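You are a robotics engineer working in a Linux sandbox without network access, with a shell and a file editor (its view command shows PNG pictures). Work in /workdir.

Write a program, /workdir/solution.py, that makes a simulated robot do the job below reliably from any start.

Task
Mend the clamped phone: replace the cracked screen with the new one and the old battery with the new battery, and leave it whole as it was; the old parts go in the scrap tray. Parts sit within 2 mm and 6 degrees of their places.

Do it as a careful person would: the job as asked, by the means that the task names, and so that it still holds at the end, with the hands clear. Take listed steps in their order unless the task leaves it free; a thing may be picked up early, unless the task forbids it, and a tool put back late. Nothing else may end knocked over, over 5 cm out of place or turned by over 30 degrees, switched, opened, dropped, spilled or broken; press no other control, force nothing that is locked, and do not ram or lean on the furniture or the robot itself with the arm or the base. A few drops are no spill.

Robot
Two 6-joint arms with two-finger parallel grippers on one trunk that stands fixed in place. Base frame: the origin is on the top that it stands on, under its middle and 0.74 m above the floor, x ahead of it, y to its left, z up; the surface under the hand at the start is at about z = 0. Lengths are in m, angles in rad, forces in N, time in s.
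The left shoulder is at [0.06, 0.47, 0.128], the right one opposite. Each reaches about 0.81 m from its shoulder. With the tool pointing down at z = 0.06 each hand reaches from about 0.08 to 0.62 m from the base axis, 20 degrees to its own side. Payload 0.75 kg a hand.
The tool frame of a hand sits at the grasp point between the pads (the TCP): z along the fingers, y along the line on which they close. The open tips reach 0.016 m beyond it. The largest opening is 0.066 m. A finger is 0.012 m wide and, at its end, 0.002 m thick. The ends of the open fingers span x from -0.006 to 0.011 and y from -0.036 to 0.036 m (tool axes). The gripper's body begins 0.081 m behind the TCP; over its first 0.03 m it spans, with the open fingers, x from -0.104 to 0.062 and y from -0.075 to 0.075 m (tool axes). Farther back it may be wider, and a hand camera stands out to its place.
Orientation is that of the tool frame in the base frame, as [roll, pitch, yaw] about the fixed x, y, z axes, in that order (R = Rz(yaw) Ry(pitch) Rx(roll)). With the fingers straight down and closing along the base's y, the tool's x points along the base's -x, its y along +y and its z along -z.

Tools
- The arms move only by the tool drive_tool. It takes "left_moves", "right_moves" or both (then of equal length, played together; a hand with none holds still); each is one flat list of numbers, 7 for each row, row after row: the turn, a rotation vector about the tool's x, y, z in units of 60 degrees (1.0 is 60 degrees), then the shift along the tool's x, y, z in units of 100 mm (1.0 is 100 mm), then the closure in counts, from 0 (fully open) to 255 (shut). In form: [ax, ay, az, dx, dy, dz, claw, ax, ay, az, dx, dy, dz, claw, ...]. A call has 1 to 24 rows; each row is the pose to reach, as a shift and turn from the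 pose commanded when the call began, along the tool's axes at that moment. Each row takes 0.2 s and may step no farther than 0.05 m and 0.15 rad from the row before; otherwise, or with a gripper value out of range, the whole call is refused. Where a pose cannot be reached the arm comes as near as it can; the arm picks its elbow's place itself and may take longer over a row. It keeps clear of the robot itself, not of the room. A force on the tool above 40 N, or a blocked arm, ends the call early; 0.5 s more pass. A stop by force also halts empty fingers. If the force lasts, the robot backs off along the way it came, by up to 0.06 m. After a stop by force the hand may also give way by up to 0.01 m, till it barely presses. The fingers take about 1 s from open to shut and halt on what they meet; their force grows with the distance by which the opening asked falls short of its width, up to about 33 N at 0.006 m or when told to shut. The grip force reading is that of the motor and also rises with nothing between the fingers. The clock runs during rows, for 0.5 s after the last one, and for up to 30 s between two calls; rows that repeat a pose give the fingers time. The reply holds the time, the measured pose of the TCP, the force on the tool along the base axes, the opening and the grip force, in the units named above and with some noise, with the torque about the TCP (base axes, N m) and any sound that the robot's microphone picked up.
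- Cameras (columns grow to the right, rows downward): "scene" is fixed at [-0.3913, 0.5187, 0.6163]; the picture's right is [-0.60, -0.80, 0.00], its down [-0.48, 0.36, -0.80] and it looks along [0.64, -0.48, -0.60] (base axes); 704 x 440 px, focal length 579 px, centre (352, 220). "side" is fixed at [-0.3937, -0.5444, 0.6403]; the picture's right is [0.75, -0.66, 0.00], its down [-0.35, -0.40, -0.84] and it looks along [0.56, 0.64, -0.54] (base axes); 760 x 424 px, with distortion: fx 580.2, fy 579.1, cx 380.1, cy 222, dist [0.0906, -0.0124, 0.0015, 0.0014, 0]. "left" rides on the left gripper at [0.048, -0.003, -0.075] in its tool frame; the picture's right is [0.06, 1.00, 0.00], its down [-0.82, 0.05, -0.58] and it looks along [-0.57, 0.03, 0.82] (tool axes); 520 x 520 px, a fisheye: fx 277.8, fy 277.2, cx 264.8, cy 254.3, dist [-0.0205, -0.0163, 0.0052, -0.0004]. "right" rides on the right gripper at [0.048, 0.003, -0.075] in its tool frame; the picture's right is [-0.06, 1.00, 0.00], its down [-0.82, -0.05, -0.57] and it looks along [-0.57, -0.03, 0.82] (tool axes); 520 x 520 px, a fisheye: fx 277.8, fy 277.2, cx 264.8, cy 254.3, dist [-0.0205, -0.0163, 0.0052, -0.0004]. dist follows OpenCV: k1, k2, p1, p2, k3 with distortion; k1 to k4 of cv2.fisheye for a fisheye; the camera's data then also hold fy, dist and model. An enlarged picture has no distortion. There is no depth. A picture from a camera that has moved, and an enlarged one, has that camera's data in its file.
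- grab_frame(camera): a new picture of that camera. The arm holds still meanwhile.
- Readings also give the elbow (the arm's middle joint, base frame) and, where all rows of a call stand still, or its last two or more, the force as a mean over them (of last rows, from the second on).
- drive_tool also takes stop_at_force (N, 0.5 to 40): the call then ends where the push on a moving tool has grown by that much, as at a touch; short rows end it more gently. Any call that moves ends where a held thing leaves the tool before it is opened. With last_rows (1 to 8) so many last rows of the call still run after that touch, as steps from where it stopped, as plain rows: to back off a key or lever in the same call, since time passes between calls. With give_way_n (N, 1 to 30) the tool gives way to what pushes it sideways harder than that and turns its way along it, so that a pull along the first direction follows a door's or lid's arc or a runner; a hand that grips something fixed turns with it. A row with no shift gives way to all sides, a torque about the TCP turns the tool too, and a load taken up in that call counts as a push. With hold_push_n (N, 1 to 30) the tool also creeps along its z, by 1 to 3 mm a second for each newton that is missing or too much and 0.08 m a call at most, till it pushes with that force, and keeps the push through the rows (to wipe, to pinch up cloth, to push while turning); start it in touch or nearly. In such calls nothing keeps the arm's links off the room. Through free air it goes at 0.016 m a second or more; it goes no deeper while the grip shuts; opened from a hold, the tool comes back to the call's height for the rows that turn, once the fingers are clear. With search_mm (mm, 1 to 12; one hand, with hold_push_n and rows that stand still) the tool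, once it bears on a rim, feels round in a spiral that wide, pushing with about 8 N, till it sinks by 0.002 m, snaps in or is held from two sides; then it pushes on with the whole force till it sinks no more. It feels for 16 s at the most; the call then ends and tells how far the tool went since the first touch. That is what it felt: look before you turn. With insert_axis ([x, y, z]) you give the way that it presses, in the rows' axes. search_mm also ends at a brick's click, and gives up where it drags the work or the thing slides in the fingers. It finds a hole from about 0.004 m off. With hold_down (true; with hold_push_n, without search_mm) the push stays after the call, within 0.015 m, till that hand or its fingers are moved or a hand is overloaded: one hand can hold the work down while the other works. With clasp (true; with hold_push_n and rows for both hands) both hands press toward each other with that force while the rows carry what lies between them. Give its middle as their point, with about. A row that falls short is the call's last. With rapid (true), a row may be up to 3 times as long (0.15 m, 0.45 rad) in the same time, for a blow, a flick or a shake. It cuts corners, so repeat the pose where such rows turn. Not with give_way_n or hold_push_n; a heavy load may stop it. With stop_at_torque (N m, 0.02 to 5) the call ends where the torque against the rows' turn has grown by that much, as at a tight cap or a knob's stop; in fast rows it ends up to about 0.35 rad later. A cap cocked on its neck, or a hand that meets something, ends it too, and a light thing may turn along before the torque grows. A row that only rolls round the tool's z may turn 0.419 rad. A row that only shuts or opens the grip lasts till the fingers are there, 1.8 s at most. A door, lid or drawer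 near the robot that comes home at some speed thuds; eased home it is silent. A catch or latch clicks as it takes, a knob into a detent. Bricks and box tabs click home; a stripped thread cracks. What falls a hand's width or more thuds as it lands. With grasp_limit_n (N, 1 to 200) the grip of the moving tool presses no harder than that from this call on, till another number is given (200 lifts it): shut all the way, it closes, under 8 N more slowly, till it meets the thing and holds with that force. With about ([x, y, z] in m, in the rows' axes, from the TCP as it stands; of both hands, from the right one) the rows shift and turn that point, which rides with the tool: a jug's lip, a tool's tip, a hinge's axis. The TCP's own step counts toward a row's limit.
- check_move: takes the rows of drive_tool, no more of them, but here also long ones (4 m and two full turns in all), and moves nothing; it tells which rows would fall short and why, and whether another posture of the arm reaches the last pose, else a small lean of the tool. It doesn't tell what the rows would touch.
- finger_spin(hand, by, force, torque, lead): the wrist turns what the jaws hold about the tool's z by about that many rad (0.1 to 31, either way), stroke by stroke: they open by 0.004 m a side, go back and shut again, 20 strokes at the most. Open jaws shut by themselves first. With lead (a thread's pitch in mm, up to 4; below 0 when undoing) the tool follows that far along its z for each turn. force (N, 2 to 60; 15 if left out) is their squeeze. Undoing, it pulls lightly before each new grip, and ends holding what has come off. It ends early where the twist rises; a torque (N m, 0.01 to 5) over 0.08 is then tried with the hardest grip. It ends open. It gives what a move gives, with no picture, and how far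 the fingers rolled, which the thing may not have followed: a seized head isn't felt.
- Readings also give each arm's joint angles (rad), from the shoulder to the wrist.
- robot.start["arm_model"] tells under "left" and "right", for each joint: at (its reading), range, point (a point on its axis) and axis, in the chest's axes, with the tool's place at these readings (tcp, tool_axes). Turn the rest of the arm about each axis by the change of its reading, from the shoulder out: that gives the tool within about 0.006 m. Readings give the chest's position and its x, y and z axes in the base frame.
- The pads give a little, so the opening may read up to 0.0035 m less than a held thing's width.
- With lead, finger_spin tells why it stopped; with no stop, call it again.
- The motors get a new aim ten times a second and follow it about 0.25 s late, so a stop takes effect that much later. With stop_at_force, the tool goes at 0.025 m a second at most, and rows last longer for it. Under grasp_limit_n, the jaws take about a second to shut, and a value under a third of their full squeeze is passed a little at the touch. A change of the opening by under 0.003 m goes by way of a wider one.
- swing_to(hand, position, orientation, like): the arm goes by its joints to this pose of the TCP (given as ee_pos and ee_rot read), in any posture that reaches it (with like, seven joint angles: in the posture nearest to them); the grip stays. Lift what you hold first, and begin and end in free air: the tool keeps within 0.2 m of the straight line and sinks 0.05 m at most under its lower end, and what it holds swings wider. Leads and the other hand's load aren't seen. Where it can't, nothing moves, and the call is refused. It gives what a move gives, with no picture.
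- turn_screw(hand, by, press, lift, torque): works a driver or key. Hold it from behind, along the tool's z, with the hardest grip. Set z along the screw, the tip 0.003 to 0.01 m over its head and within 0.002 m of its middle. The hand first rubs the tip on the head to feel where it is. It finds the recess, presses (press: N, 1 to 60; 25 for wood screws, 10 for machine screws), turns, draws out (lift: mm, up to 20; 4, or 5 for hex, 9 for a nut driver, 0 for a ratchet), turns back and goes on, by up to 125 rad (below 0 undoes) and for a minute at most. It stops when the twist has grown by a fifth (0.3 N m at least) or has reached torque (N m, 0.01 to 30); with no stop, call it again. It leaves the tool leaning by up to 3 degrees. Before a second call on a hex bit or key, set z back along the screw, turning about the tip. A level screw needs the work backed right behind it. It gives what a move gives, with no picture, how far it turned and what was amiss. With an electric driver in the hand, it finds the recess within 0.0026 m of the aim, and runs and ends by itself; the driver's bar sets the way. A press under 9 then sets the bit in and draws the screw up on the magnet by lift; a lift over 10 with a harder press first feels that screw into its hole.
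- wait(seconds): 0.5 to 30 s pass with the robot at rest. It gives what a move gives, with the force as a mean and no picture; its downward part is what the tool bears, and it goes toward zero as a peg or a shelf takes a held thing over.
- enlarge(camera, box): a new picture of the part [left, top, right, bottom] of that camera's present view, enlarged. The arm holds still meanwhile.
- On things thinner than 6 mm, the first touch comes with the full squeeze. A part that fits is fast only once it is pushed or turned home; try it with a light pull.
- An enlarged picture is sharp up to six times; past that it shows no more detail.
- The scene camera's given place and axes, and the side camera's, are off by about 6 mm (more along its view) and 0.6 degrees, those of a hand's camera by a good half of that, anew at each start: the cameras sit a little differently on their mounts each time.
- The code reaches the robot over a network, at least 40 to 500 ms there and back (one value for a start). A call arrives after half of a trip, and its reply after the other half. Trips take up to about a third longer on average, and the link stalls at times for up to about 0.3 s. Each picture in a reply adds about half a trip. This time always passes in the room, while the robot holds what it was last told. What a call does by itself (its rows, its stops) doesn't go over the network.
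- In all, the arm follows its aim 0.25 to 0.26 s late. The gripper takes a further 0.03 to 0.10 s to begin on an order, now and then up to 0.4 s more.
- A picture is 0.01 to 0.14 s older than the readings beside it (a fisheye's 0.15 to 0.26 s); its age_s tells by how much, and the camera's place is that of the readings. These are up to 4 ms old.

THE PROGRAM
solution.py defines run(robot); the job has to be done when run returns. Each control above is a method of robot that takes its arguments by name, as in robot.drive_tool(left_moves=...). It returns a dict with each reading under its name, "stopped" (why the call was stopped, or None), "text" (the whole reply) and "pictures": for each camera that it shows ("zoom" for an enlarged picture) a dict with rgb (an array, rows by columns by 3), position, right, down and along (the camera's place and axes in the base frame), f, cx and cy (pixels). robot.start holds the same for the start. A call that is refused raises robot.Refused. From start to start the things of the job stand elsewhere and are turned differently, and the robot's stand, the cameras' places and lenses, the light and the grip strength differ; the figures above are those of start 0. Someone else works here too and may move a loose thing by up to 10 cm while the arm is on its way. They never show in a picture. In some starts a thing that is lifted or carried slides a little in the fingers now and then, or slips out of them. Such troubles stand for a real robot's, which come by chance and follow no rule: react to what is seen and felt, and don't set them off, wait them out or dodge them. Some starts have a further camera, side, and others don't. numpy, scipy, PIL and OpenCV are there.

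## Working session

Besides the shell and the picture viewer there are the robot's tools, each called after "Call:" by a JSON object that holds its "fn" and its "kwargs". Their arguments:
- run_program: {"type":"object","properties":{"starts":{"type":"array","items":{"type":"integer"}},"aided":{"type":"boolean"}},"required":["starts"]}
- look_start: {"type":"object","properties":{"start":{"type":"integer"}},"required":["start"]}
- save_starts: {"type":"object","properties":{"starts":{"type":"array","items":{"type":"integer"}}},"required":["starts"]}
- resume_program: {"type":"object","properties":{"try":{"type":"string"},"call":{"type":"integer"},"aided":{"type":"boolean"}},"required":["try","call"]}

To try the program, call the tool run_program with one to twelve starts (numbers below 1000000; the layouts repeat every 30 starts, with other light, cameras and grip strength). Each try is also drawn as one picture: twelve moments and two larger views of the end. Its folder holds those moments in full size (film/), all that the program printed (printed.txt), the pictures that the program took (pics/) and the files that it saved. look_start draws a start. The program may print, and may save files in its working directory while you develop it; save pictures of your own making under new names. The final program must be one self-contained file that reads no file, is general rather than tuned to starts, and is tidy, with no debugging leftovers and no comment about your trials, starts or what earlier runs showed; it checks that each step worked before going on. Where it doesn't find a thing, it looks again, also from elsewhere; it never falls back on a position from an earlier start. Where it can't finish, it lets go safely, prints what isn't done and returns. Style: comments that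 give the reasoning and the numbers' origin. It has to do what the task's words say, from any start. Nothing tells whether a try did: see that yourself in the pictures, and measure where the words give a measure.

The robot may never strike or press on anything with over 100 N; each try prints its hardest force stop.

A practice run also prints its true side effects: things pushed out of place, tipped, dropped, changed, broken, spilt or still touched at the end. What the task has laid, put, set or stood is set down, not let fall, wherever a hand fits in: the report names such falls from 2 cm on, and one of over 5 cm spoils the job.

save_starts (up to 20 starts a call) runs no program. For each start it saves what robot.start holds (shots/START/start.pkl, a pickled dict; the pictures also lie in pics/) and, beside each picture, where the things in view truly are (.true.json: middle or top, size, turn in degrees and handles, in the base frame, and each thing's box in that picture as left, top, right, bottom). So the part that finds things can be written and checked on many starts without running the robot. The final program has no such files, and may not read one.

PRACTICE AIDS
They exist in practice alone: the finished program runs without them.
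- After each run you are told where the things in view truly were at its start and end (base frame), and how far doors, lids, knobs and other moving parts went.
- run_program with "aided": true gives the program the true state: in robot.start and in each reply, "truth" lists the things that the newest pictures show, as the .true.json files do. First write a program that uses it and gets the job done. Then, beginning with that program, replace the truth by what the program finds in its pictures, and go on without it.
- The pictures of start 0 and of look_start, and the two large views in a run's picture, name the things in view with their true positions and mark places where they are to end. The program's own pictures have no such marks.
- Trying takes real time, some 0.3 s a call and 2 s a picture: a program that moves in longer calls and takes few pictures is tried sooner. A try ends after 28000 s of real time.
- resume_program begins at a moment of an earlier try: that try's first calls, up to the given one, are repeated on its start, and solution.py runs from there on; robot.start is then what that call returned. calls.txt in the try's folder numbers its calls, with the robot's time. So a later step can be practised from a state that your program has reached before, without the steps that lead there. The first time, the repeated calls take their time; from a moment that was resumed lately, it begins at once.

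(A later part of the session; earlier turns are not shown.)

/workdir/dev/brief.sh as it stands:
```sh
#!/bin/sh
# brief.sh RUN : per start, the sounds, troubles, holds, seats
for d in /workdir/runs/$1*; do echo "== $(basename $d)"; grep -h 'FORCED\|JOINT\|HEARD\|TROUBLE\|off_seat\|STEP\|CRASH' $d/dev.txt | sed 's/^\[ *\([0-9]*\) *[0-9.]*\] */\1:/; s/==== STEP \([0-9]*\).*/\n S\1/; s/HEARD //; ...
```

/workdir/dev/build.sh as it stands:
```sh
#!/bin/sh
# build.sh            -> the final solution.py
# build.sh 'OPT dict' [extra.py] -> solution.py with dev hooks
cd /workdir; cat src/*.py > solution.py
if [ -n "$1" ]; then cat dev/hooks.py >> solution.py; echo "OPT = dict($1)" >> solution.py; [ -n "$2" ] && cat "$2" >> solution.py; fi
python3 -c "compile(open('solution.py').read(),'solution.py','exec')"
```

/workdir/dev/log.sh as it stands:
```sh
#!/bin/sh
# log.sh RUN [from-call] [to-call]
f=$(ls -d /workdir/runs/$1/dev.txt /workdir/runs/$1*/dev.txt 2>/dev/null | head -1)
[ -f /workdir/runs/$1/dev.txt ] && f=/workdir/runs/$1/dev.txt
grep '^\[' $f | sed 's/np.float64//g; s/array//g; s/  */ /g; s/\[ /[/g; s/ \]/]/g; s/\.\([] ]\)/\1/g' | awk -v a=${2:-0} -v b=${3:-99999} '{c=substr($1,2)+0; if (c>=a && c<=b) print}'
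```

Call:
{"fn": "resume_program", "kwargs": {"try": "056_start72", "call": 353, "aided": true}}

```text
start 72: the program ran to its end; ended at 774 s after 189 calls; force stops 0; side effects: none; picture: runs/059_start72/film.png
truly, at the start (base frame, m): new battery middle [0.228, 0.268, 0.014], turned -81.0 degrees; new screen middle [0.087, 0.178, 0.006], turned -95.0 degrees; cracked screen middle [0.193, 0.01, 0.027], turned -90.0 degrees; scrap top [0.218, -0.235, 0.004], turned -90.0 degrees; leaflet middle [0.507, -0.063, 0.133], turned -88.0 degrees; parts board middle [0.333, 0.01, 0.006], turned -90.0 degrees; parts board middle [0.187, 0.263, 0.006], turned -81.0 degrees; scrap tray middle [0.218, -0.235, 0.012], turned -90.0 degrees; earpiece middle [0.225, 0.52, 0.007], turned -90.0 degrees; key mat middle [0.161, 0.525, 0.015], turned -90.0 degrees; front shell middle [0.286, 0.565, 0.011], turned -90.0 degrees
truly, at the end (base frame, m): new battery middle [0.193, 0.005, 0.023], turned -90.0 degrees; new screen middle [0.193, 0.01, 0.027], turned -90.0 degrees; cracked screen middle [0.197, -0.233, 0.007], turned -90.0 degrees; old battery middle [0.253, -0.228, 0.006], turned -90.0 degrees; scrap top [0.218, -0.235, 0.004], turned -90.0 degrees; parts board middle [0.187, 0.263, 0.006], turned -81.0 degrees; scrap tray middle [0.218, -0.235, 0.012], turned -90.0 degrees; earpiece middle [0.225, 0.52, 0.007], turned -90.0 degrees; key mat middle [0.161, 0.525, 0.015], turned -90.0 degrees; front shell middle [0.286, 0.565, 0.011], turned -90.0 degrees; parts board middle [0.223, 0.565, 0.006], turned -90.0 degrees; display window middle [0.225, 0.605, 0.013], turned -90.0 degrees; small display middle [0.161, 0.61, 0.014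], turned -90.0 degrees; leaflet middle [0.507, -0.063, 0.133], turned -88.0 degrees; parts board middle [0.333, 0.01, 0.006], turned -90.0 degrees
/workdir/runs/056_start72/state8_353.pkl 0.014378545766494543
Trying again: the coil plate is not where it was.
Trying again: no hand could take the coil plate where it lay.
The phone is mended.
542 END cpu 49
```

```bash
cd /workdir; dev/log.sh 059_start72 380 470 | grep -v 'follow clamp' | cut -c1-170 | head -48; dev/brief.sh 059
```

```text
[380 527.4] glide left [63 -34 42] j6 1.33 [0.06 -0.48 1.79] [-0.2 -0.2 0.1]
[383 528.5] follow coil plate 0.88 moved [-2.13 2.34 0.78] [-0.4 -0.6 -0.5] in clamp [-124.37 -3.89 4.57] [0.3 0.6 0.2]
[383 528.5] SHOVE ('left', ([60.9, -31.3, 2.1]), -180, 20, ([-0., 80., 0]))
[384 536.7] glide left [61 -31 42] j6 1.32 [0.98 -0.5 0.38] [-0.1 0 0.2]
[385 538.5] open left 0 -> 0.0 24.1
[386 540.9] glide left [61 -31 10] j6 1.29 [-1.14 -0.01 0.8] [-0 -0.2 0.1]
[387 542.5] touch left 1 [0.53 1.68 -0.34] [-0.1 0.1 0.3]
[389 550.2] glide left [61 55 2] j6 1.17 [-0.5 -1.18 -1.01] [0.5 -0.1 0.1]
[390 552.2] glide left [61 49 10] j6 1.19 [-0.59 -0.03 0.24] [-0.2 -0.2 0.2]
[390 552.2] !!!! TROUBLE no hand could take the coil plate where it lay
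[392 554.0] open right 66.0 -> 65.7 0.2
[394 556.4] open left 6.0 -> 5.9 0.1
[395 559.0] glide left [61 49 50] j6 1.24 [-0.63 0.91 -0.02] [-0.1 -0.1 -0.2]
[396 560.8] open left 66.0 -> 66.0 0.1
[396 560.8] ==== STEP 8 put back the coil plate
[397 563.6] glide left [126 -51 115] j6 1.44 [0.29 0.9 0.49] [-0.2 0.1 -0]
[401 568.0] glide left [136 -21 115] j6 1.42 [-1.09 -0.68 0.84] [0.1 0.1 -0.2]
[405 572.5] glide left [136 29 145] j6 1.40 [1.49 1.63 -0.32] [-0.1 0.1 0.1]
[407 573.6] search coil plate 0.89 (([61.6, 76.8, 10.6]), (3.3), (1.4)) [0.068, 0.084, 0.002]
[407 573.6] search coil plate 0.85 (([61.6, 76.4, 11.1]), (3.4), (1.2)) [0.068, 0.084, 0.002]
[407 573.6] search coil plate 0.84 (([61.7, 76.1, 11.7]), (3.4), (1.2)) [0.068, 0.084, 0.002]
[407 573.6] search coil plate 0.90 (([62.1, 78.6, 9.8]), (3.4), (2.7)) [0.068, 0.084, 0.002]
[407 573.6] search coil plate 0.90 (([62.2, 78.3, 10.4]), (3.6), (2.5)) [0.068, 0.084, 0.002]
[407 573.6] search coil plate 0.90 (([62.2, 77.9, 11.1]), (3.6), (2.4)) [0.068, 0.084, 0.002]
[407 573.6] search coil plate 0.94 (([61 , 81.6, 6]), (4.0), (2.0)) [0.068, 0.084, 0.002]
[407 573.6] search coil plate 1.00 (([61.4, 81.2, 8.3]), (4.0), (2.9)) [0.068, 0.084, 0.002]
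[407 573.6] search coil plate 1.00 (([61.7, 81 , 9.8]), (3.9), (3.2)) [0.068, 0.084, 0.002]
[407 573.6] JOINT coil plate 0.81 (([60.6, 81.9, 4.1]), (3.8), (1.9)) [[0.068, 0.084, 0.002], -86.0, 0]
[407 573.6] grasp coil plate right square at [0 0] width 42.6 rise 0.0 depth 3.5
[408 597.3] glide left [280 340 180] j6 0.53 [0.59 1.34 1.5] [-0.1 0.3 -0.1]
[409 601.0] glide right [191 -131 112] j6 0.58 [-1.44 -1.55 -1.15] [-0.1 -0.2 0]
[410 603.8] glide right [193 -133 112] j6 -0.02 [1.14 0.28 0.69] [-0.1 0.2 -0.1]
[411 607.6] glide right [61 82 42] j6 -0.03 [2.09 -0.06 -3.91] [0.1 -0 -0.2]
[412 608.8] open right 48.6 -> 48.7 0.0
[415 609.9] follow coil plate 0.90 moved [2.74 -0.16 0.18] [0.7 -1.4 -0.1] in clamp [-121.82 74.27 4.19] [-0.4 0.1 3.7]
[415 609.9] grasp coil plate right square at [0 0] width 42.6 rise 0.0 depth 4.0
[416 612.4] glide right [63 82 12] j6 -0.02 [-0.45 -3.06 0.28] [0 -0.1 0.2]
[419 613.5] follow coil plate 0.91 moved [0.36 -0.26 -0.12] [0.2 -0.3 -0.1] in clamp [-121.45 74.03 4.07] [-0.2 -0.2 3.6]
[429 630.1] settle right 10 [1.83 0.21 1.85] [0 0.4 0.1]
[436 635.5] follow coil plate 0.95 moved [-0.12 0.24 0.02] [-0 -0 -0] in clamp [-121.58 74.26 4.08] [-0.2 -0.2 3.6]
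[437 637.6] touch right 1 [0.43 0.14 -0.51] [0.1 0.1 -0]
[441 639.7] follow coil plate 0.97 moved [-0.03 -0.09 0.24] [-0 -0 0.1] in clamp [-121.61 74.17 4.32] [-0.2 -0.2 3.6]
[442 641.9] open right 0 -> 41.7 30.8
[443 646.3] glide right [63 82 46] j6 -0.01 [-0.23 -0.6 2.67] [0 0 0.2]
[447 648.5] follow coil plate 0.98 moved [0.1 0.5 0.01] [0.2 0.4 -0.4] in clamp [-121.47 74.51 45.94] [0.1 0.3 3]
[447 648.5] hold [0.1 0.3 3.34] [0.1 0.4 -0.4]
[448 651.7] glide right [189 39 43] j6 -0.01 [1.63 -0.82 1.25] [-0.1 0.1 0.2]
[449 653.6] glide right [190 39 43] j6 -0.20 [0.71 1.15 -0.18] [-0.1 0.2 0.2]
== 059_start72
 | S8 358:!! the coil plate is not where it was  | S8 377:JOINT  coil plate     0.97 (array([62.9,  1.4,  3.7]), np.float64(0.7), np.float64(1.4)) [[0.071, 0.004, 0.002], -89.0, 0] 390:!! no hand could take the coil plate where it lay  | S8 407:JOINT  coil plate     0.81 (array([60.6, 81.9,  4.1]), np.float64(3.8), np.float64(1.9)) [[0.068, 0.084, 0.002], -86.0, 0] 466:snap 471:o0.31  | S9 518:snap 525:o0.36  | S10 
```

View /workdir/runs/059_start72/film.png

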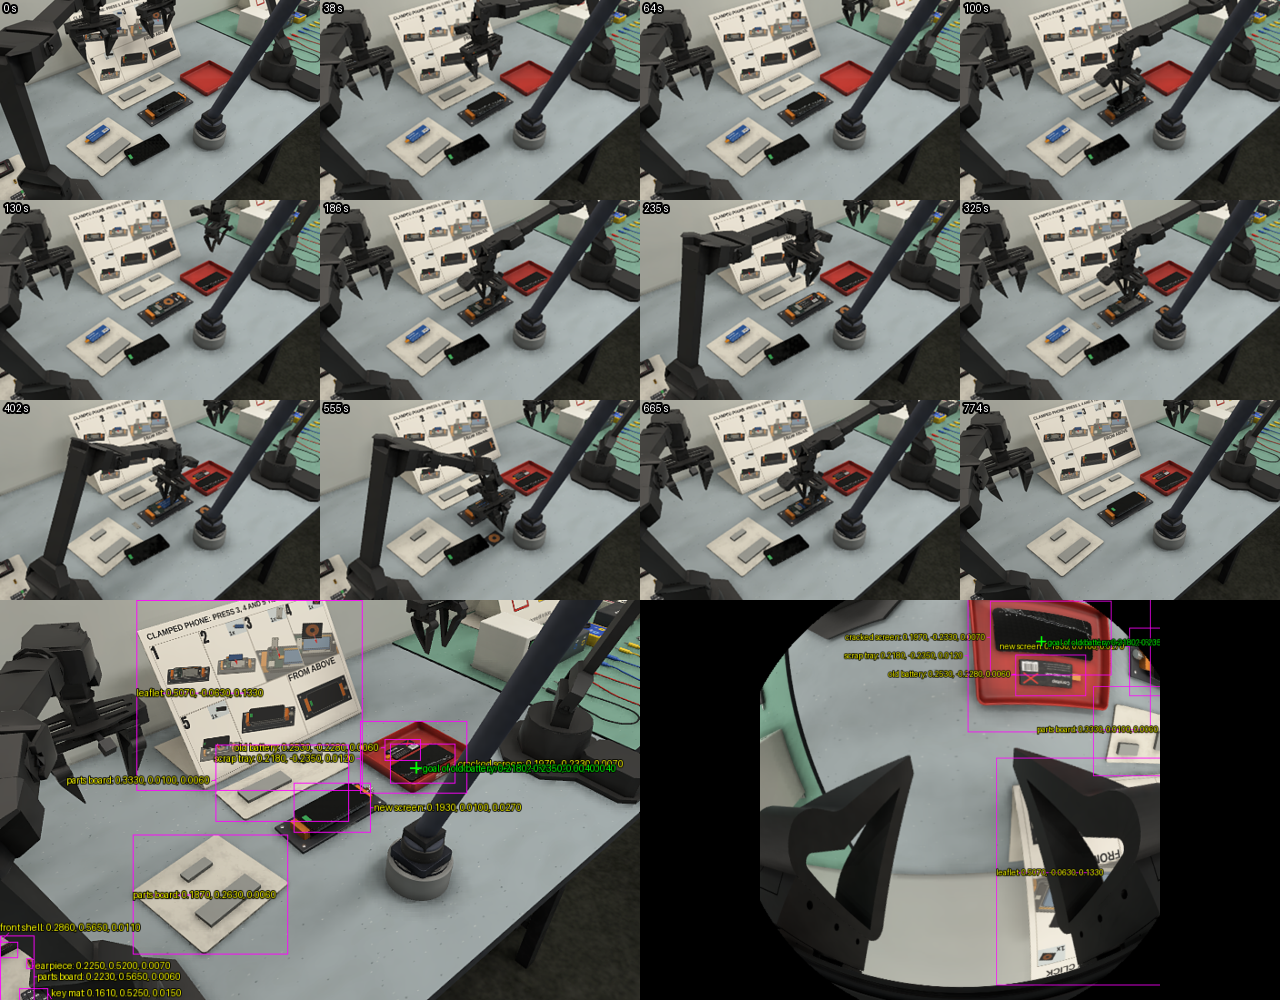

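```bash
cd /workdir; dev/build.sh 'draw=1,draw_below=0.7'
```

```text
(no output)
```

Call:
{"fn": "run_program", "kwargs": {"starts": [87,88,89,90,91,92,93,94,95,96,97,98], "aided": true}}

```text
start 87: the program ran to its end; ended at 639 s after 496 calls; force stops 0; side effects: none; picture: runs/060_start87/film.png
truly, at the start (base frame, m): new battery middle [0.189, 0.256, 0.014], turned -82.0 degrees; new screen middle [0.131, -0.009, 0.006], turned -82.0 degrees; cracked screen middle [0.193, 0.06, 0.027], turned -90.0 degrees; scrap top [0.218, -0.185, 0.004], turned -90.0 degrees; parts board middle [0.333, 0.06, 0.006], turned -90.0 degrees; leaflet middle [0.522, 0.116, 0.133], turned -89.0 degrees; scrap tray middle [0.218, -0.185, 0.012], turned -90.0 degrees; parts board middle [0.147, 0.252, 0.006], turned -82.0 degrees; earpiece middle [0.225, 0.57, 0.007], turned -90.0 degrees; front shell middle [0.286, 0.615, 0.011], turned -90.0 degrees
truly, at the end (base frame, m): new battery middle [0.193, 0.055, 0.023], turned -90.0 degrees; connector bracket middle [0.193, 0.095, 0.025], turned -90.0 degrees; coil plate middle [0.193, 0.049, 0.025], turned -90.0 degrees; new screen middle [0.193, 0.06, 0.027], turned -90.0 degrees; cracked screen middle [0.197, -0.182, 0.007], turned -90.0 degrees; old battery middle [0.254, -0.179, 0.006], turned -90.0 degrees; scrap top [0.218, -0.185, 0.004], turned -90.0 degrees; scrap tray middle [0.218, -0.185, 0.012], turned -90.0 degrees; parts board middle [0.147, 0.252, 0.006], turned -82.0 degrees; earpiece middle [0.225, 0.57, 0.007], turned -90.0 degrees; key mat middle [0.161, 0.575, 0.015], turned -90.0 degrees; front shell middle [0.286, 0.615, 0.011], turned -90.0 degrees; leaflet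 middle [0.522, 0.116, 0.133], turned -89.0 degrees; parts board middle [0.333, 0.06, 0.006], turned -90.0 degrees; parts board middle [0.223, 0.615, 0.006], turned -90.0 degrees; display window middle [0.225, 0.655, 0.013], turned -90.0 degrees
The phone is mended.
496 END cpu 46

start 88: the program ran to its end; ended at 781 s after 523 calls; force stops 0; side effects: none; picture: runs/060_start88/film.png
truly, at the start (base frame, m): new battery middle [0.39, 0.23, 0.014], turned -87.0 degrees; new screen middle [0.105, 0.065, 0.003], turned -99.0 degrees; cracked screen middle [0.293, -0.04, 0.027], turned -90.0 degrees; scrap top [0.318, -0.285, 0.004], turned -90.0 degrees; scrap tray middle [0.318, -0.285, 0.012], turned -90.0 degrees; parts board middle [0.348, 0.229, 0.006], turned -87.0 degrees; parts board middle [0.433, -0.04, 0.006], turned -90.0 degrees; leaflet middle [0.613, 0.0, 0.133], turned -94.0 degrees; earpiece middle [0.325, 0.47, 0.007], turned -90.0 degrees; key mat middle [0.261, 0.475, 0.015], turned -90.0 degrees
truly, at the end (base frame, m): new battery middle [0.293, -0.044, 0.023], turned -90.0 degrees; connector bracket middle [0.293, -0.005, 0.025], turned -91.0 degrees; coil plate middle [0.293, -0.051, 0.025], turned -90.0 degrees; new screen middle [0.293, -0.04, 0.027], turned -90.0 degrees; cracked screen middle [0.298, -0.283, 0.007], turned -90.0 degrees; old battery middle [0.353, -0.277, 0.006], turned -90.0 degrees; scrap top [0.318, -0.285, 0.004], turned -90.0 degrees; scrap tray middle [0.318, -0.285, 0.012], turned -90.0 degrees; key mat middle [0.261, 0.475, 0.015], turned -90.0 degrees; earpiece middle [0.325, 0.47, 0.007], turned -90.0 degrees; parts board middle [0.348, 0.229, 0.006], turned -87.0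 degrees; parts board middle [0.323, 0.515, 0.006], turned -90.0 degrees; front shell middle [0.386, 0.515, 0.011], turned -90.0 degrees; small display middle [0.261, 0.56, 0.014], turned -90.0 degrees; display window middle [0.325, 0.555, 0.013], turned -90.0 degrees; parts board middle [0.433, -0.04, 0.006], turned -90.0 degrees
206 STOPPED stopped in row 6 (right hand): the held thing left the tool; the commanded pose is now the measured one
Trying again: the old battery has left the fingers.
The phone is mended.
523 END cpu 76

start 89: the program ran to its end; ended at 711 s after 539 calls; force stops 0; side effects: none; picture: runs/060_start89/film.png
truly, at the start (base frame, m): new battery middle [0.415, 0.212, 0.014], turned -106.0 degrees; new screen middle [0.125, 0.03, 0.003], turned -121.0 degrees; cracked screen middle [0.293, -0.04, 0.027], turned -90.0 degrees; scrap top [0.318, -0.285, 0.004], turned -90.0 degrees; parts board middle [0.375, 0.224, 0.006], turned -106.0 degrees; scrap tray middle [0.318, -0.285, 0.012], turned -90.0 degrees; parts board middle [0.433, -0.04, 0.006], turned -90.0 degrees; leaflet middle [0.622, -0.015, 0.133], turned -87.0 degrees; earpiece middle [0.325, 0.47, 0.007], turned -90.0 degrees; key mat middle [0.261, 0.475, 0.015], turned -90.0 degrees
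truly, at the end (base frame, m): new battery middle [0.293, -0.045, 0.023], turned -90.0 degrees; connector bracket middle [0.293, -0.005, 0.025], turned -90.0 degrees; coil plate middle [0.293, -0.051, 0.025], turned -90.0 degrees; new screen middle [0.293, -0.04, 0.027], turned -90.0 degrees; cracked screen middle [0.297, -0.285, 0.007], turned -89.0 degrees; old battery middle [0.352, -0.277, 0.006], turned -90.0 degrees; scrap top [0.318, -0.285, 0.004], turned -90.0 degrees; scrap tray middle [0.318, -0.285, 0.012], turned -90.0 degrees; key mat middle [0.261, 0.475, 0.015], turned -90.0 degrees; earpiece middle [0.325, 0.47, 0.007], turned -90.0 degrees; parts board middle [0.375, 0.224, 0.006], turned -106.0 degrees; parts board middle [0.323, 0.515, 0.006], turned -90.0 degrees; front shell middle [0.386, 0.515, 0.011], turned -90.0 degrees; small display middle [0.261, 0.56, 0.014], turned -90.0 degrees; display window middle [0.325, 0.555, 0.013], turned -90.0 degrees; parts board middle [0.433, -0.04, 0.006], turned -90.0 degrees
Trying again: a place is out of the arm's reach.
While clearing up: a place is out of the arm's reach.
While clearing up: a place is out of the arm's reach.
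While clearing up: a place is out of the arm's reach.
The phone is mended.
539 END cpu 46

start 90: the program ran to its end; ended at 658 s after 463 calls; force stops 0; side effects: none; picture: runs/060_start90/film.png
truly, at the start (base frame, m): new battery middle [0.226, 0.227, 0.014], turned -90.0 degrees; new screen middle [0.051, 0.234, 0.006], turned -9.0 degrees; cracked screen middle [0.243, 0.01, 0.027], turned -90.0 degrees; scrap top [0.268, -0.235, 0.004], turned -90.0 degrees; parts board middle [0.383, 0.01, 0.006], turned -90.0 degrees; scrap tray middle [0.268, -0.235, 0.012], turned -90.0 degrees; leaflet middle [0.57, -0.003, 0.133], turned -92.0 degrees; parts board middle [0.184, 0.229, 0.006], turned -90.0 degrees; earpiece middle [0.275, 0.52, 0.007], turned -90.0 degrees; key mat middle [0.211, 0.525, 0.015], turned -90.0 degrees
truly, at the end (base frame, m): new battery middle [0.243, 0.005, 0.023], turned -90.0 degrees; new screen middle [0.243, 0.01, 0.027], turned -90.0 degrees; cracked screen middle [0.248, -0.237, 0.007], turned -90.0 degrees; old battery middle [0.304, -0.229, 0.006], turned -90.0 degrees; scrap top [0.268, -0.235, 0.004], turned -90.0 degrees; scrap tray middle [0.268, -0.235, 0.012], turned -90.0 degrees; parts board middle [0.184, 0.229, 0.006], turned -90.0 degrees; key mat middle [0.211, 0.525, 0.015], turned -90.0 degrees; front shell middle [0.336, 0.565, 0.011], turned -90.0 degrees; parts board middle [0.273, 0.565, 0.006], turned -90.0 degrees; display window middle [0.275, 0.605, 0.013], turned -90.0 degrees; small display middle [0.211, 0.61, 0.014], turned -90.0 degrees; parts board middle [0.383, 0.01, 0.006], turned -90.0 degrees
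The phone is mended.
463 END cpu 44

start 91: the program ran to its end; ended at 781 s after 510 calls; force stops 0; side effects: none; picture: runs/060_start91/film.png
truly, at the start (base frame, m): new battery middle [0.304, 0.269, 0.014], turned -92.0 degrees; new screen middle [0.416, 0.3, 0.003], turned 94.0 degrees; cracked screen middle [0.243, 0.01, 0.027], turned -90.0 degrees; scrap top [0.268, -0.235, 0.004], turned -90.0 degrees; parts board middle [0.383, 0.01, 0.006], turned -90.0 degrees; scrap tray middle [0.268, -0.235, 0.012], turned -90.0 degrees; parts board middle [0.262, 0.271, 0.006], turned -92.0 degrees; leaflet middle [0.566, 0.015, 0.133], turned -91.0 degrees; earpiece middle [0.275, 0.52, 0.007], turned -90.0 degrees; key mat middle [0.211, 0.525, 0.015], turned -90.0 degrees; front shell middle [0.336, 0.565, 0.011], turned -90.0 degrees; parts board middle [0.273, 0.565, 0.006], turned -90.0 degrees; display window middle [0.275, 0.605, 0.013], turned -90.0 degrees
truly, at the end (base frame, m): new battery middle [0.243, 0.006, 0.023], turned -90.0 degrees; new screen middle [0.243, 0.01, 0.027], turned -90.0 degrees; cracked screen middle [0.247, -0.231, 0.007], turned -90.0 degrees; old battery middle [0.303, -0.227, 0.006], turned -90.0 degrees; scrap top [0.268, -0.235, 0.004], turned -90.0 degrees; parts board middle [0.262, 0.271, 0.006], turned -92.0 degrees; scrap tray middle [0.268, -0.235, 0.012], turned -90.0 degrees; key mat middle [0.211, 0.525, 0.015], turned -90.0 degrees; front shell middle [0.336, 0.565, 0.011], turned -90.0 degrees; parts board middle [0.273, 0.565, 0.006], turned -90.0 degrees; display window middle [0.275, 0.605, 0.013], turned -90.0 degrees; small display middle [0.211, 0.61, 0.014],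 turned -90.0 degrees; parts board middle [0.383, 0.01, 0.006], turned -90.0 degrees; leaflet middle [0.566, 0.015, 0.133], turned -91.0 degrees
418 STOPPED stopped in row 4 (left hand): the held thing left the tool; the commanded pose is now the measured one
Trying again: the new screen has left the fingers.
The phone is mended.
510 END cpu 44

start 92: the program ran to its end; ended at 662 s after 439 calls; force stops 0; side effects: none; picture: runs/060_start92/film.png
truly, at the start (base frame, m): new battery middle [0.281, 0.222, 0.014], turned -89.0 degrees; new screen middle [0.102, 0.219, 0.006], turned -156.0 degrees; cracked screen middle [0.193, -0.04, 0.027], turned -90.0 degrees; scrap top [0.218, -0.285, 0.004], turned -90.0 degrees; parts board middle [0.333, -0.04, 0.006], turned -90.0 degrees; leaflet middle [0.5, 0.005, 0.133], turned -90.0 degrees; parts board middle [0.239, 0.223, 0.006], turned -89.0 degrees; scrap tray middle [0.218, -0.285, 0.012], turned -90.0 degrees; earpiece middle [0.225, 0.47, 0.007], turned -90.0 degrees; key mat middle [0.161, 0.475, 0.015], turned -90.0 degrees; front shell middle [0.286, 0.515, 0.011], turned -90.0 degrees
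truly, at the end (base frame, m): new battery middle [0.193, -0.045, 0.023], turned -90.0 degrees; new screen middle [0.193, -0.04, 0.027], turned -90.0 degrees; cracked screen middle [0.196, -0.282, 0.007], turned -90.0 degrees; old battery middle [0.253, -0.276, 0.006], turned -90.0 degrees; scrap top [0.218, -0.285, 0.004], turned -90.0 degrees; scrap tray middle [0.218, -0.285, 0.012], turned -90.0 degrees; parts board middle [0.239, 0.223, 0.006], turned -89.0 degrees; front shell middle [0.286, 0.515, 0.011], turned -90.0 degrees; parts board middle [0.223, 0.515, 0.006], turned -90.0 degrees; display window middle [0.225, 0.555, 0.013], turned -90.0 degrees; small display middle [0.161, 0.56, 0.014], turned -90.0 degrees; parts board middle [0.333, -0.04, 0.006], turned -90.0 degrees; leaflet middle [0.5, 0.005, 0.133], turned -90.0 degrees; back shell middle [0.193, 0.72, 0.018], turned -90.0 degrees; leaflet middle [0.467, 0.72, 0.133], turned -90.0 degrees
The phone is mended.
439 END cpu 42

start 93: the program ran to its end; ended at 684 s after 475 calls; force stops 0; side effects: none; picture: runs/060_start93/film.png
truly, at the start (base frame, m): new battery middle [0.35, 0.26, 0.014], turned -117.0 degrees; new screen middle [0.172, 0.058, 0.003], turned 156.0 degrees; cracked screen middle [0.293, 0.01, 0.027], turned -90.0 degrees; scrap top [0.318, -0.235, 0.004], turned -90.0 degrees; parts board middle [0.314, 0.28, 0.006], turned -117.0 degrees; scrap tray middle [0.318, -0.235, 0.012], turned -90.0 degrees; parts board middle [0.433, 0.01, 0.006], turned -90.0 degrees; leaflet middle [0.62, 0.007, 0.133], turned -92.0 degrees; earpiece middle [0.325, 0.52, 0.007], turned -90.0 degrees; key mat middle [0.261, 0.525, 0.015], turned -90.0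 degrees; front shell middle [0.386, 0.565, 0.011], turned -90.0 degrees; parts board middle [0.323, 0.565, 0.006], turned -90.0 degrees
truly, at the end (base frame, m): new battery middle [0.293, 0.006, 0.023], turned -90.0 degrees; new screen middle [0.293, 0.01, 0.027], turned -90.0 degrees; cracked screen middle [0.3, -0.234, 0.007], turned -90.0 degrees; old battery middle [0.355, -0.229, 0.006], turned -90.0 degrees; scrap top [0.318, -0.235, 0.004], turned -90.0 degrees; parts board middle [0.314, 0.28, 0.006], turned -117.0 degrees; scrap tray middle [0.318, -0.235, 0.012], turned -90.0 degrees; key mat middle [0.261, 0.525, 0.015], turned -90.0 degrees; parts board middle [0.323, 0.565, 0.006], turned -90.0 degrees; front shell middle [0.386, 0.565, 0.011], turned -90.0 degrees; display window middle [0.325, 0.605, 0.013], turned -90.0 degrees; small display middle [0.261, 0.61, 0.014], turned -90.0 degrees; parts board middle [0.433, 0.01, 0.006], turned -90.0 degrees
The phone is mended.
475 END cpu 39

start 94: the program ran to its end; ended at 1514 s after 1012 calls; force stops 0; side effects: none; picture: runs/060_start94/film.png
truly, at the start (base frame, m): new battery middle [0.347, 0.314, 0.014], turned -101.0 degrees; new screen middle [0.202, 0.262, 0.006], turned 168.0 degrees; cracked screen middle [0.293, 0.06, 0.027], turned -90.0 degrees; scrap top [0.318, -0.185, 0.004], turned -90.0 degrees; scrap tray middle [0.318, -0.185, 0.012], turned -90.0 degrees; parts board middle [0.433, 0.06, 0.006], turned -90.0 degrees; parts board middle [0.307, 0.323, 0.006], turned -101.0 degrees; leaflet middle [0.608, 0.116, 0.133], turned -91.0 degrees; earpiece middle [0.325, 0.57, 0.007], turned -90.0 degrees; key mat middle [0.261, 0.575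, 0.015], turned -90.0 degrees
truly, at the end (base frame, m): new battery middle [0.293, 0.055, 0.023], turned -90.0 degrees; new screen middle [0.293, 0.06, 0.027], turned -90.0 degrees; cracked screen middle [0.302, -0.176, 0.007], turned -92.0 degrees; old battery middle [0.358, -0.171, 0.006], turned -91.0 degrees; scrap top [0.321, -0.175, 0.004], turned -91.0 degrees; parts board middle [0.307, 0.323, 0.006], turned -101.0 degrees; scrap tray middle [0.321, -0.175, 0.012], turned -91.0 degrees; key mat middle [0.261, 0.575, 0.015], turned -90.0 degrees; earpiece middle [0.325, 0.57, 0.007], turned -90.0 degrees; parts board middle [0.323, 0.615, 0.006], turned -90.0 degrees; front shell middle [0.386, 0.615, 0.011], turned -90.0 degrees; parts board middle [0.433, 0.06, 0.006], turned -90.0 degrees; small display middle [0.261, 0.66, 0.014], turned -90.0 degrees; leaflet middle [0.608, 0.116, 0.133], turned -91.0 degrees
Trying again: the cracked screen is not inside the tray.
Trying again: the hand would not line up with the cracked screen.
Trying again: the hand would not line up with the cracked screen.
Trying again: the fingers closed to 0.2 mm on the cracked screen.
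Trying again: the cracked screen is nowhere to be seen.
Trying again: the fingers closed to 0.1 mm on the cracked screen.
Trying again: the fingers closed to 0.0 mm on the cracked screen.
Trying again: the hand would not line up with the cracked screen.
Trying again: an old part is no longer inside the tray.
Trying again: the old battery is not where it was.
Trying again: the old battery is not where it was.
The phone is mended.
1012 END cpu 248

start 95: the program ran to its end; ended at 560 s after 434 calls; force stops 0; side effects: none; picture: runs/060_start95/film.png
truly, at the start (base frame, m): new battery middle [0.258, 0.192, 0.014], turned -90.0 degrees; new screen middle [0.101, 0.057, 0.005], turned -99.0 degrees; cracked screen middle [0.293, -0.04, 0.027], turned -90.0 degrees; scrap top [0.318, -0.285, 0.004], turned -90.0 degrees; scrap tray middle [0.318, -0.285, 0.012], turned -90.0 degrees; parts board middle [0.217, 0.194, 0.006], turned -90.0 degrees; parts board middle [0.433, -0.04, 0.006], turned -90.0 degrees; leaflet middle [0.625, -0.04, 0.133], turned -87.0 degrees; earpiece middle [0.325, 0.47, 0.007], turned -90.0 degrees; key mat middle [0.261, 0.475, 0.015], turned -90.0 degrees
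truly, at the end (base frame, m): new battery middle [0.293, -0.045, 0.023], turned -90.0 degrees; connector bracket middle [0.293, -0.005, 0.025], turned -91.0 degrees; coil plate middle [0.293, -0.051, 0.025], turned -90.0 degrees; new screen middle [0.293, -0.04, 0.027], turned -90.0 degrees; cracked screen middle [0.297, -0.283, 0.007], turned -90.0 degrees; old battery middle [0.353, -0.279, 0.006], turned -90.0 degrees; scrap top [0.318, -0.285, 0.004], turned -90.0 degrees; scrap tray middle [0.318, -0.285, 0.012], turned -90.0 degrees; key mat middle [0.261, 0.475, 0.015], turned -90.0 degrees; earpiece middle [0.325, 0.47, 0.007], turned -90.0 degrees; parts board middle [0.217, 0.194, 0.006], turned -90.0 degrees; parts board middle [0.323, 0.515, 0.006], turned -90.0 degrees; front shell middle [0.386, 0.515, 0.011], turned -90.0 degrees; display window middle [0.325, 0.555, 0.013], turned -90.0 degrees; small display middle [0.261, 0.56, 0.014], turned -90.0 degrees; parts board middle [0.433, -0.04, 0.006], turned -90.0 degrees
The phone is mended.
434 END cpu 44

start 96: the program ran to its end; ended at 735 s after 485 calls; force stops 0; side effects: none; picture: runs/060_start96/film.png
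truly, at the start (base frame, m): new battery middle [0.225, 0.257, 0.014], turned -113.0 degrees; new screen middle [0.068, 0.24, 0.006], turned -31.0 degrees; cracked screen middle [0.243, 0.06, 0.027], turned -90.0 degrees; scrap top [0.268, -0.185, 0.004], turned -90.0 degrees; parts board middle [0.383, 0.06, 0.006], turned -90.0 degrees; leaflet middle [0.555, 0.031, 0.133], turned -91.0 degrees; scrap tray middle [0.268, -0.185, 0.012], turned -90.0 degrees; parts board middle [0.186, 0.275, 0.006], turned -113.0 degrees; earpiece middle [0.275, 0.57, 0.007], turned -90.0 degrees; key mat middle [0.211, 0.575, 0.015], turned -90.0 degrees; front shell middle [0.336, 0.615, 0.011], turned -90.0 degrees; parts board middle [0.273, 0.615, 0.006], turned -90.0 degrees; display window middle [0.275, 0.655, 0.013], turned -90.0 degrees; small display middle [0.211, 0.66, 0.014], turned -90.0 degrees
truly, at the end (base frame, m): new battery middle [0.243, 0.056, 0.023], turned -90.0 degrees; new screen middle [0.243, 0.06, 0.027], turned -90.0 degrees; cracked screen middle [0.248, -0.182, 0.007], turned -90.0 degrees; old battery middle [0.304, -0.177, 0.006], turned -90.0 degrees; scrap top [0.268, -0.185, 0.004], turned -90.0 degrees; parts board middle [0.186, 0.275, 0.006], turned -113.0 degrees; scrap tray middle [0.268, -0.185, 0.012], turned -90.0 degrees; key mat middle [0.211, 0.575, 0.015], turned -90.0 degrees; front shell middle [0.336, 0.615, 0.011], turned -90.0 degrees; parts board middle [0.273, 0.615, 0.006], turned -90.0 degrees; parts board middle [0.383, 0.06, 0.006], turned -90.0 degrees; display window middle [0.275, 0.655, 0.013], turned -90.0 degrees; small display middle [0.211, 0.66, 0.014], turned -90.0 degrees; leaflet middle [0.555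, 0.031, 0.133], turned -91.0 degrees
The phone is mended.
485 END cpu 45

start 97: the program ran to its end; ended at 828 s after 511 calls; force stops 0; side effects: none; picture: runs/060_start97/film.png
truly, at the start (base frame, m): new battery middle [0.227, 0.228, 0.014], turned -126.0 degrees; new screen middle [0.392, 0.195, 0.005], turned 96.0 degrees; cracked screen middle [0.243, 0.01, 0.027], turned -90.0 degrees; scrap top [0.268, -0.235, 0.004], turned -90.0 degrees; parts board middle [0.381, 0.011, 0.006], turned -89.0 degrees; scrap tray middle [0.268, -0.235, 0.012], turned -90.0 degrees; leaflet middle [0.565, -0.014, 0.133], turned -93.0 degrees; parts board middle [0.194, 0.254, 0.006], turned -126.0 degrees; earpiece middle [0.275, 0.52, 0.007], turned -90.0 degrees; key mat middle [0.211, 0.525, 0.015], turned -90.0 degrees; front shell middle [0.336, 0.565, 0.011], turned -90.0 degrees; parts board middle [0.273, 0.565, 0.006], turned -90.0 degrees; display window middle [0.275, 0.605, 0.013], turned -90.0 degrees
truly, at the end (base frame, m): new battery middle [0.243, 0.005, 0.023], turned -90.0 degrees; new screen middle [0.243, 0.01, 0.027], turned -90.0 degrees; cracked screen middle [0.247, -0.233, 0.007], turned -90.0 degrees; old battery middle [0.302, -0.227, 0.006], turned -90.0 degrees; scrap top [0.268, -0.235, 0.004], turned -90.0 degrees; scrap tray middle [0.268, -0.235, 0.012], turned -90.0 degrees; parts board middle [0.194, 0.254, 0.006], turned -126.0 degrees; key mat middle [0.211, 0.525, 0.015], turned -90.0 degrees; front shell middle [0.336, 0.565, 0.011], turned -90.0 degrees; parts board middle [0.273, 0.565, 0.006], turned -90.0 degrees; display window middle [0.275, 0.605, 0.013], turned -90.0 degrees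; small display middle [0.211, 0.61, 0.014], turned -90.0 degrees; parts board middle [0.381, 0.011, 0.006], turned -89.0 degrees; leaflet middle [0.565, -0.014, 0.133], turned -93.0 degrees
The phone is mended.
511 END cpu 36

start 98: the program ran to its end; ended at 656 s after 434 calls; force stops 0; side effects: none; picture: runs/060_start98/film.png
truly, at the start (base frame, m): new battery middle [0.342, 0.246, 0.014], turned -81.0 degrees; new screen middle [0.314, 0.14, 0.009], turned 13.0 degrees; cracked screen middle [0.293, 0.01, 0.027], turned -90.0 degrees; scrap top [0.318, -0.235, 0.004], turned -90.0 degrees; parts board middle [0.3, 0.24, 0.006], turned -81.0 degrees; parts board middle [0.433, 0.01, 0.006], turned -90.0 degrees; scrap tray middle [0.318, -0.235, 0.012], turned -90.0 degrees; leaflet middle [0.603, 0.002, 0.133], turned -88.0 degrees; earpiece middle [0.325, 0.52, 0.007], turned -90.0 degrees; key mat middle [0.261, 0.525, 0.015], turned -90.0 degrees; front shell middle [0.386, 0.565, 0.011], turned -90.0 degrees; parts board middle [0.323, 0.565, 0.006], turned -90.0 degrees; display window middle [0.325, 0.605, 0.013], turned -90.0 degrees
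truly, at the end (base frame, m): new battery middle [0.293, 0.005, 0.023], turned -90.0 degrees; new screen middle [0.293, 0.01, 0.027], turned -90.0 degrees; cracked screen middle [0.3, -0.236, 0.007], turned -90.0 degrees; old battery middle [0.355, -0.231, 0.006], turned -90.0 degrees; scrap top [0.318, -0.235, 0.004], turned -90.0 degrees; scrap tray middle [0.318, -0.235, 0.012], turned -90.0 degrees; parts board middle [0.3, 0.24, 0.006], turned -81.0 degrees; key mat middle [0.261, 0.525, 0.015], turned -90.0 degrees; earpiece middle [0.325, 0.52, 0.007], turned -90.0 degrees; parts board middle [0.323, 0.565, 0.006], turned -90.0 degrees; front shell middle [0.386, 0.565, 0.011], turned -90.0 degrees; display window middle [0.325, 0.605, 0.013], turned -90.0 degrees; small display middle [0.261, 0.61, 0.014], turned -90.0 degrees; parts board middle [0.433, 0.01, 0.006], turned -90.0 degrees
The phone is mended.
434 END cpu 42
```

```bash
cd /workdir; dev/brief.sh 060_start89; dev/brief.sh 060_start94 | cut -c1-200; n=$(grep -n TROUBLE runs/060_start89/dev.txt | head -1 | sed 's/.*\[ *\([0-9]*\) .*/\1/'); dev/log.sh 060_start89 $((n-22)) $((n+25)) | cut -c1-170
```

```text
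== 060_start89
 | S0  | S1 64:pop  | S2  | S3 117:pop  | S4 166:pop  | S5  | S6 218:o291.65 334:!! a place is out of the arm's reach  | S6 346:o0.35 346:o0.35  | S7 405:o1.01 411:snap 417:o0.53  | S8 458:snap 465:o0.23  | S9 520:snap 526:o0.29  | S10 
== 060_start94
 | S0  | S1 74:pop 95:!! the cracked screen is not inside the tray  | S1 136:!! the hand would not line up with the cracked screen  | S1 175:!! the hand would not line up with the cracked screen  | S1
[316 428.6] settle left 10 [0.5 -0.35 2.68] [0 0.1 0.1]
[320 430.8] follow clamp 0.94 moved [-0.06 0.2 -0.03] [-0 -0 0] 
[320 430.8] follow new battery 0.89 moved [0.06 -0.28 -0.1] [0.1 -0.2 0.1] in clamp [-0.22 -10.86 25.86] [0.3 -0.1 -0]
[320 430.8] hold [-0 0.72 2.87] [-1.9 0.1 -0.3]
[328 444.0] settle left 8 [-0.11 -0.26 0.8] [-0.1 -0.1 -0]
[331 445.0] follow clamp 0.95 moved [0.29 -0.09 0.19] [-0 -0.1 -0] 
[331 445.0] follow new battery 0.85 moved [-0.03 0.26 0.15] [-0.6 0 -0] in clamp [-0.45 -10.77 27.45] [-0.7 -0 -0]
[331 445.0] hold [-0.04 0.98 3.01] [-2.5 0.2 -0.4]
[333 449.0] push 3 tip [-0.07 -11.71 21.76] [[-3.6, 10.3, 4.3] 32.9
[334 450.1] open left 40.0 -> 39.1 0.1
[334 450.1] !!!! TROUBLE a place is out of the arm's reach
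[336 452.3] open right 66.0 -> 65.6 0.1
[338 454.2] open left 45.699999999999996 -> 45.8 0.0
[340 456.0] open right 66.0 -> 65.6 0.1
[342 457.9] open left 51.8 -> 51.8 0.1
[344 459.7] open right 66.0 -> 65.6 0.0
[346 466.2] open left 57.8 -> 52.4 0.0
[346 466.2] ==== STEP 6 put in the new battery
[346 466.2] off_seat 0.35
[346 466.2] off_seat 0.35
[346 466.2] errors [([1., -17., 29., 6., -41., -37]), ([-29., 32., -75., 73., 50., -5])] shortfall [[[0.3, -0.9, 3.3, 0.1, -0.0, 0.0], [-1.2, -0.8, 0.1, 0.1, -2.1, 0.0]],
[346 466.2] ==== STEP 7 put back the bracket
[346 466.2] grasp bracket right square at [0 0] width 29.6 rise 0.0 depth 3.9
[347 468.1] glide left [295 -58 42] j6 -0.40 [0.75 -0.63 19.4] [0.6 1.5 0.1]
[348 471.5] glide left [286 142 101] j6 -0.39 [-0.59 -1.39 0.47] [-0 0.2 0.1]
[349 474.9] glide left [283 140 101] j6 0.53 [-0.92 -0.98 -1.97] [0 -0.2 0.1]
[350 478.3] glide left [280 340 180] j6 0.52 [-0.62 0.42 -0.59] [0 -0.1 0.3]
[351 481.3] glide right [239 -188 111] j6 0.56 [1.3 -0.38 0.6] [0 -0.1 0]
[352 484.5] glide right [242 -190 111] j6 -0.28 [-0.28 -0.59 0.07] [-0 0.1 0.1]
[353 487.7] glide right [198 -33 42] j6 -0.28 [-0.08 -0.93 1.08] [0.1 0.1 -0.1]
[354 489.2] open right 35.6 -> 35.8 0.1
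[358 491.3] follow clamp 0.97 moved [1.36 -0.66 -0.48] [0.2 -0.3 -0.1] 
[358 491.3] follow bracket 0.99 moved [0.01 0.13 -0.02] [-0.5 0.2 -0] in clamp [-96.84 13.2 3.62] [-1.3 0.4 0]
[358 491.3] grasp bracket right square at [0 0] width 29.6 rise 0.0 depth 3.8
[359 494.1] glide right [198 -33 12] j6 -0.27 [1.21 0.69 0.1] [-0 0.1 -0]
```

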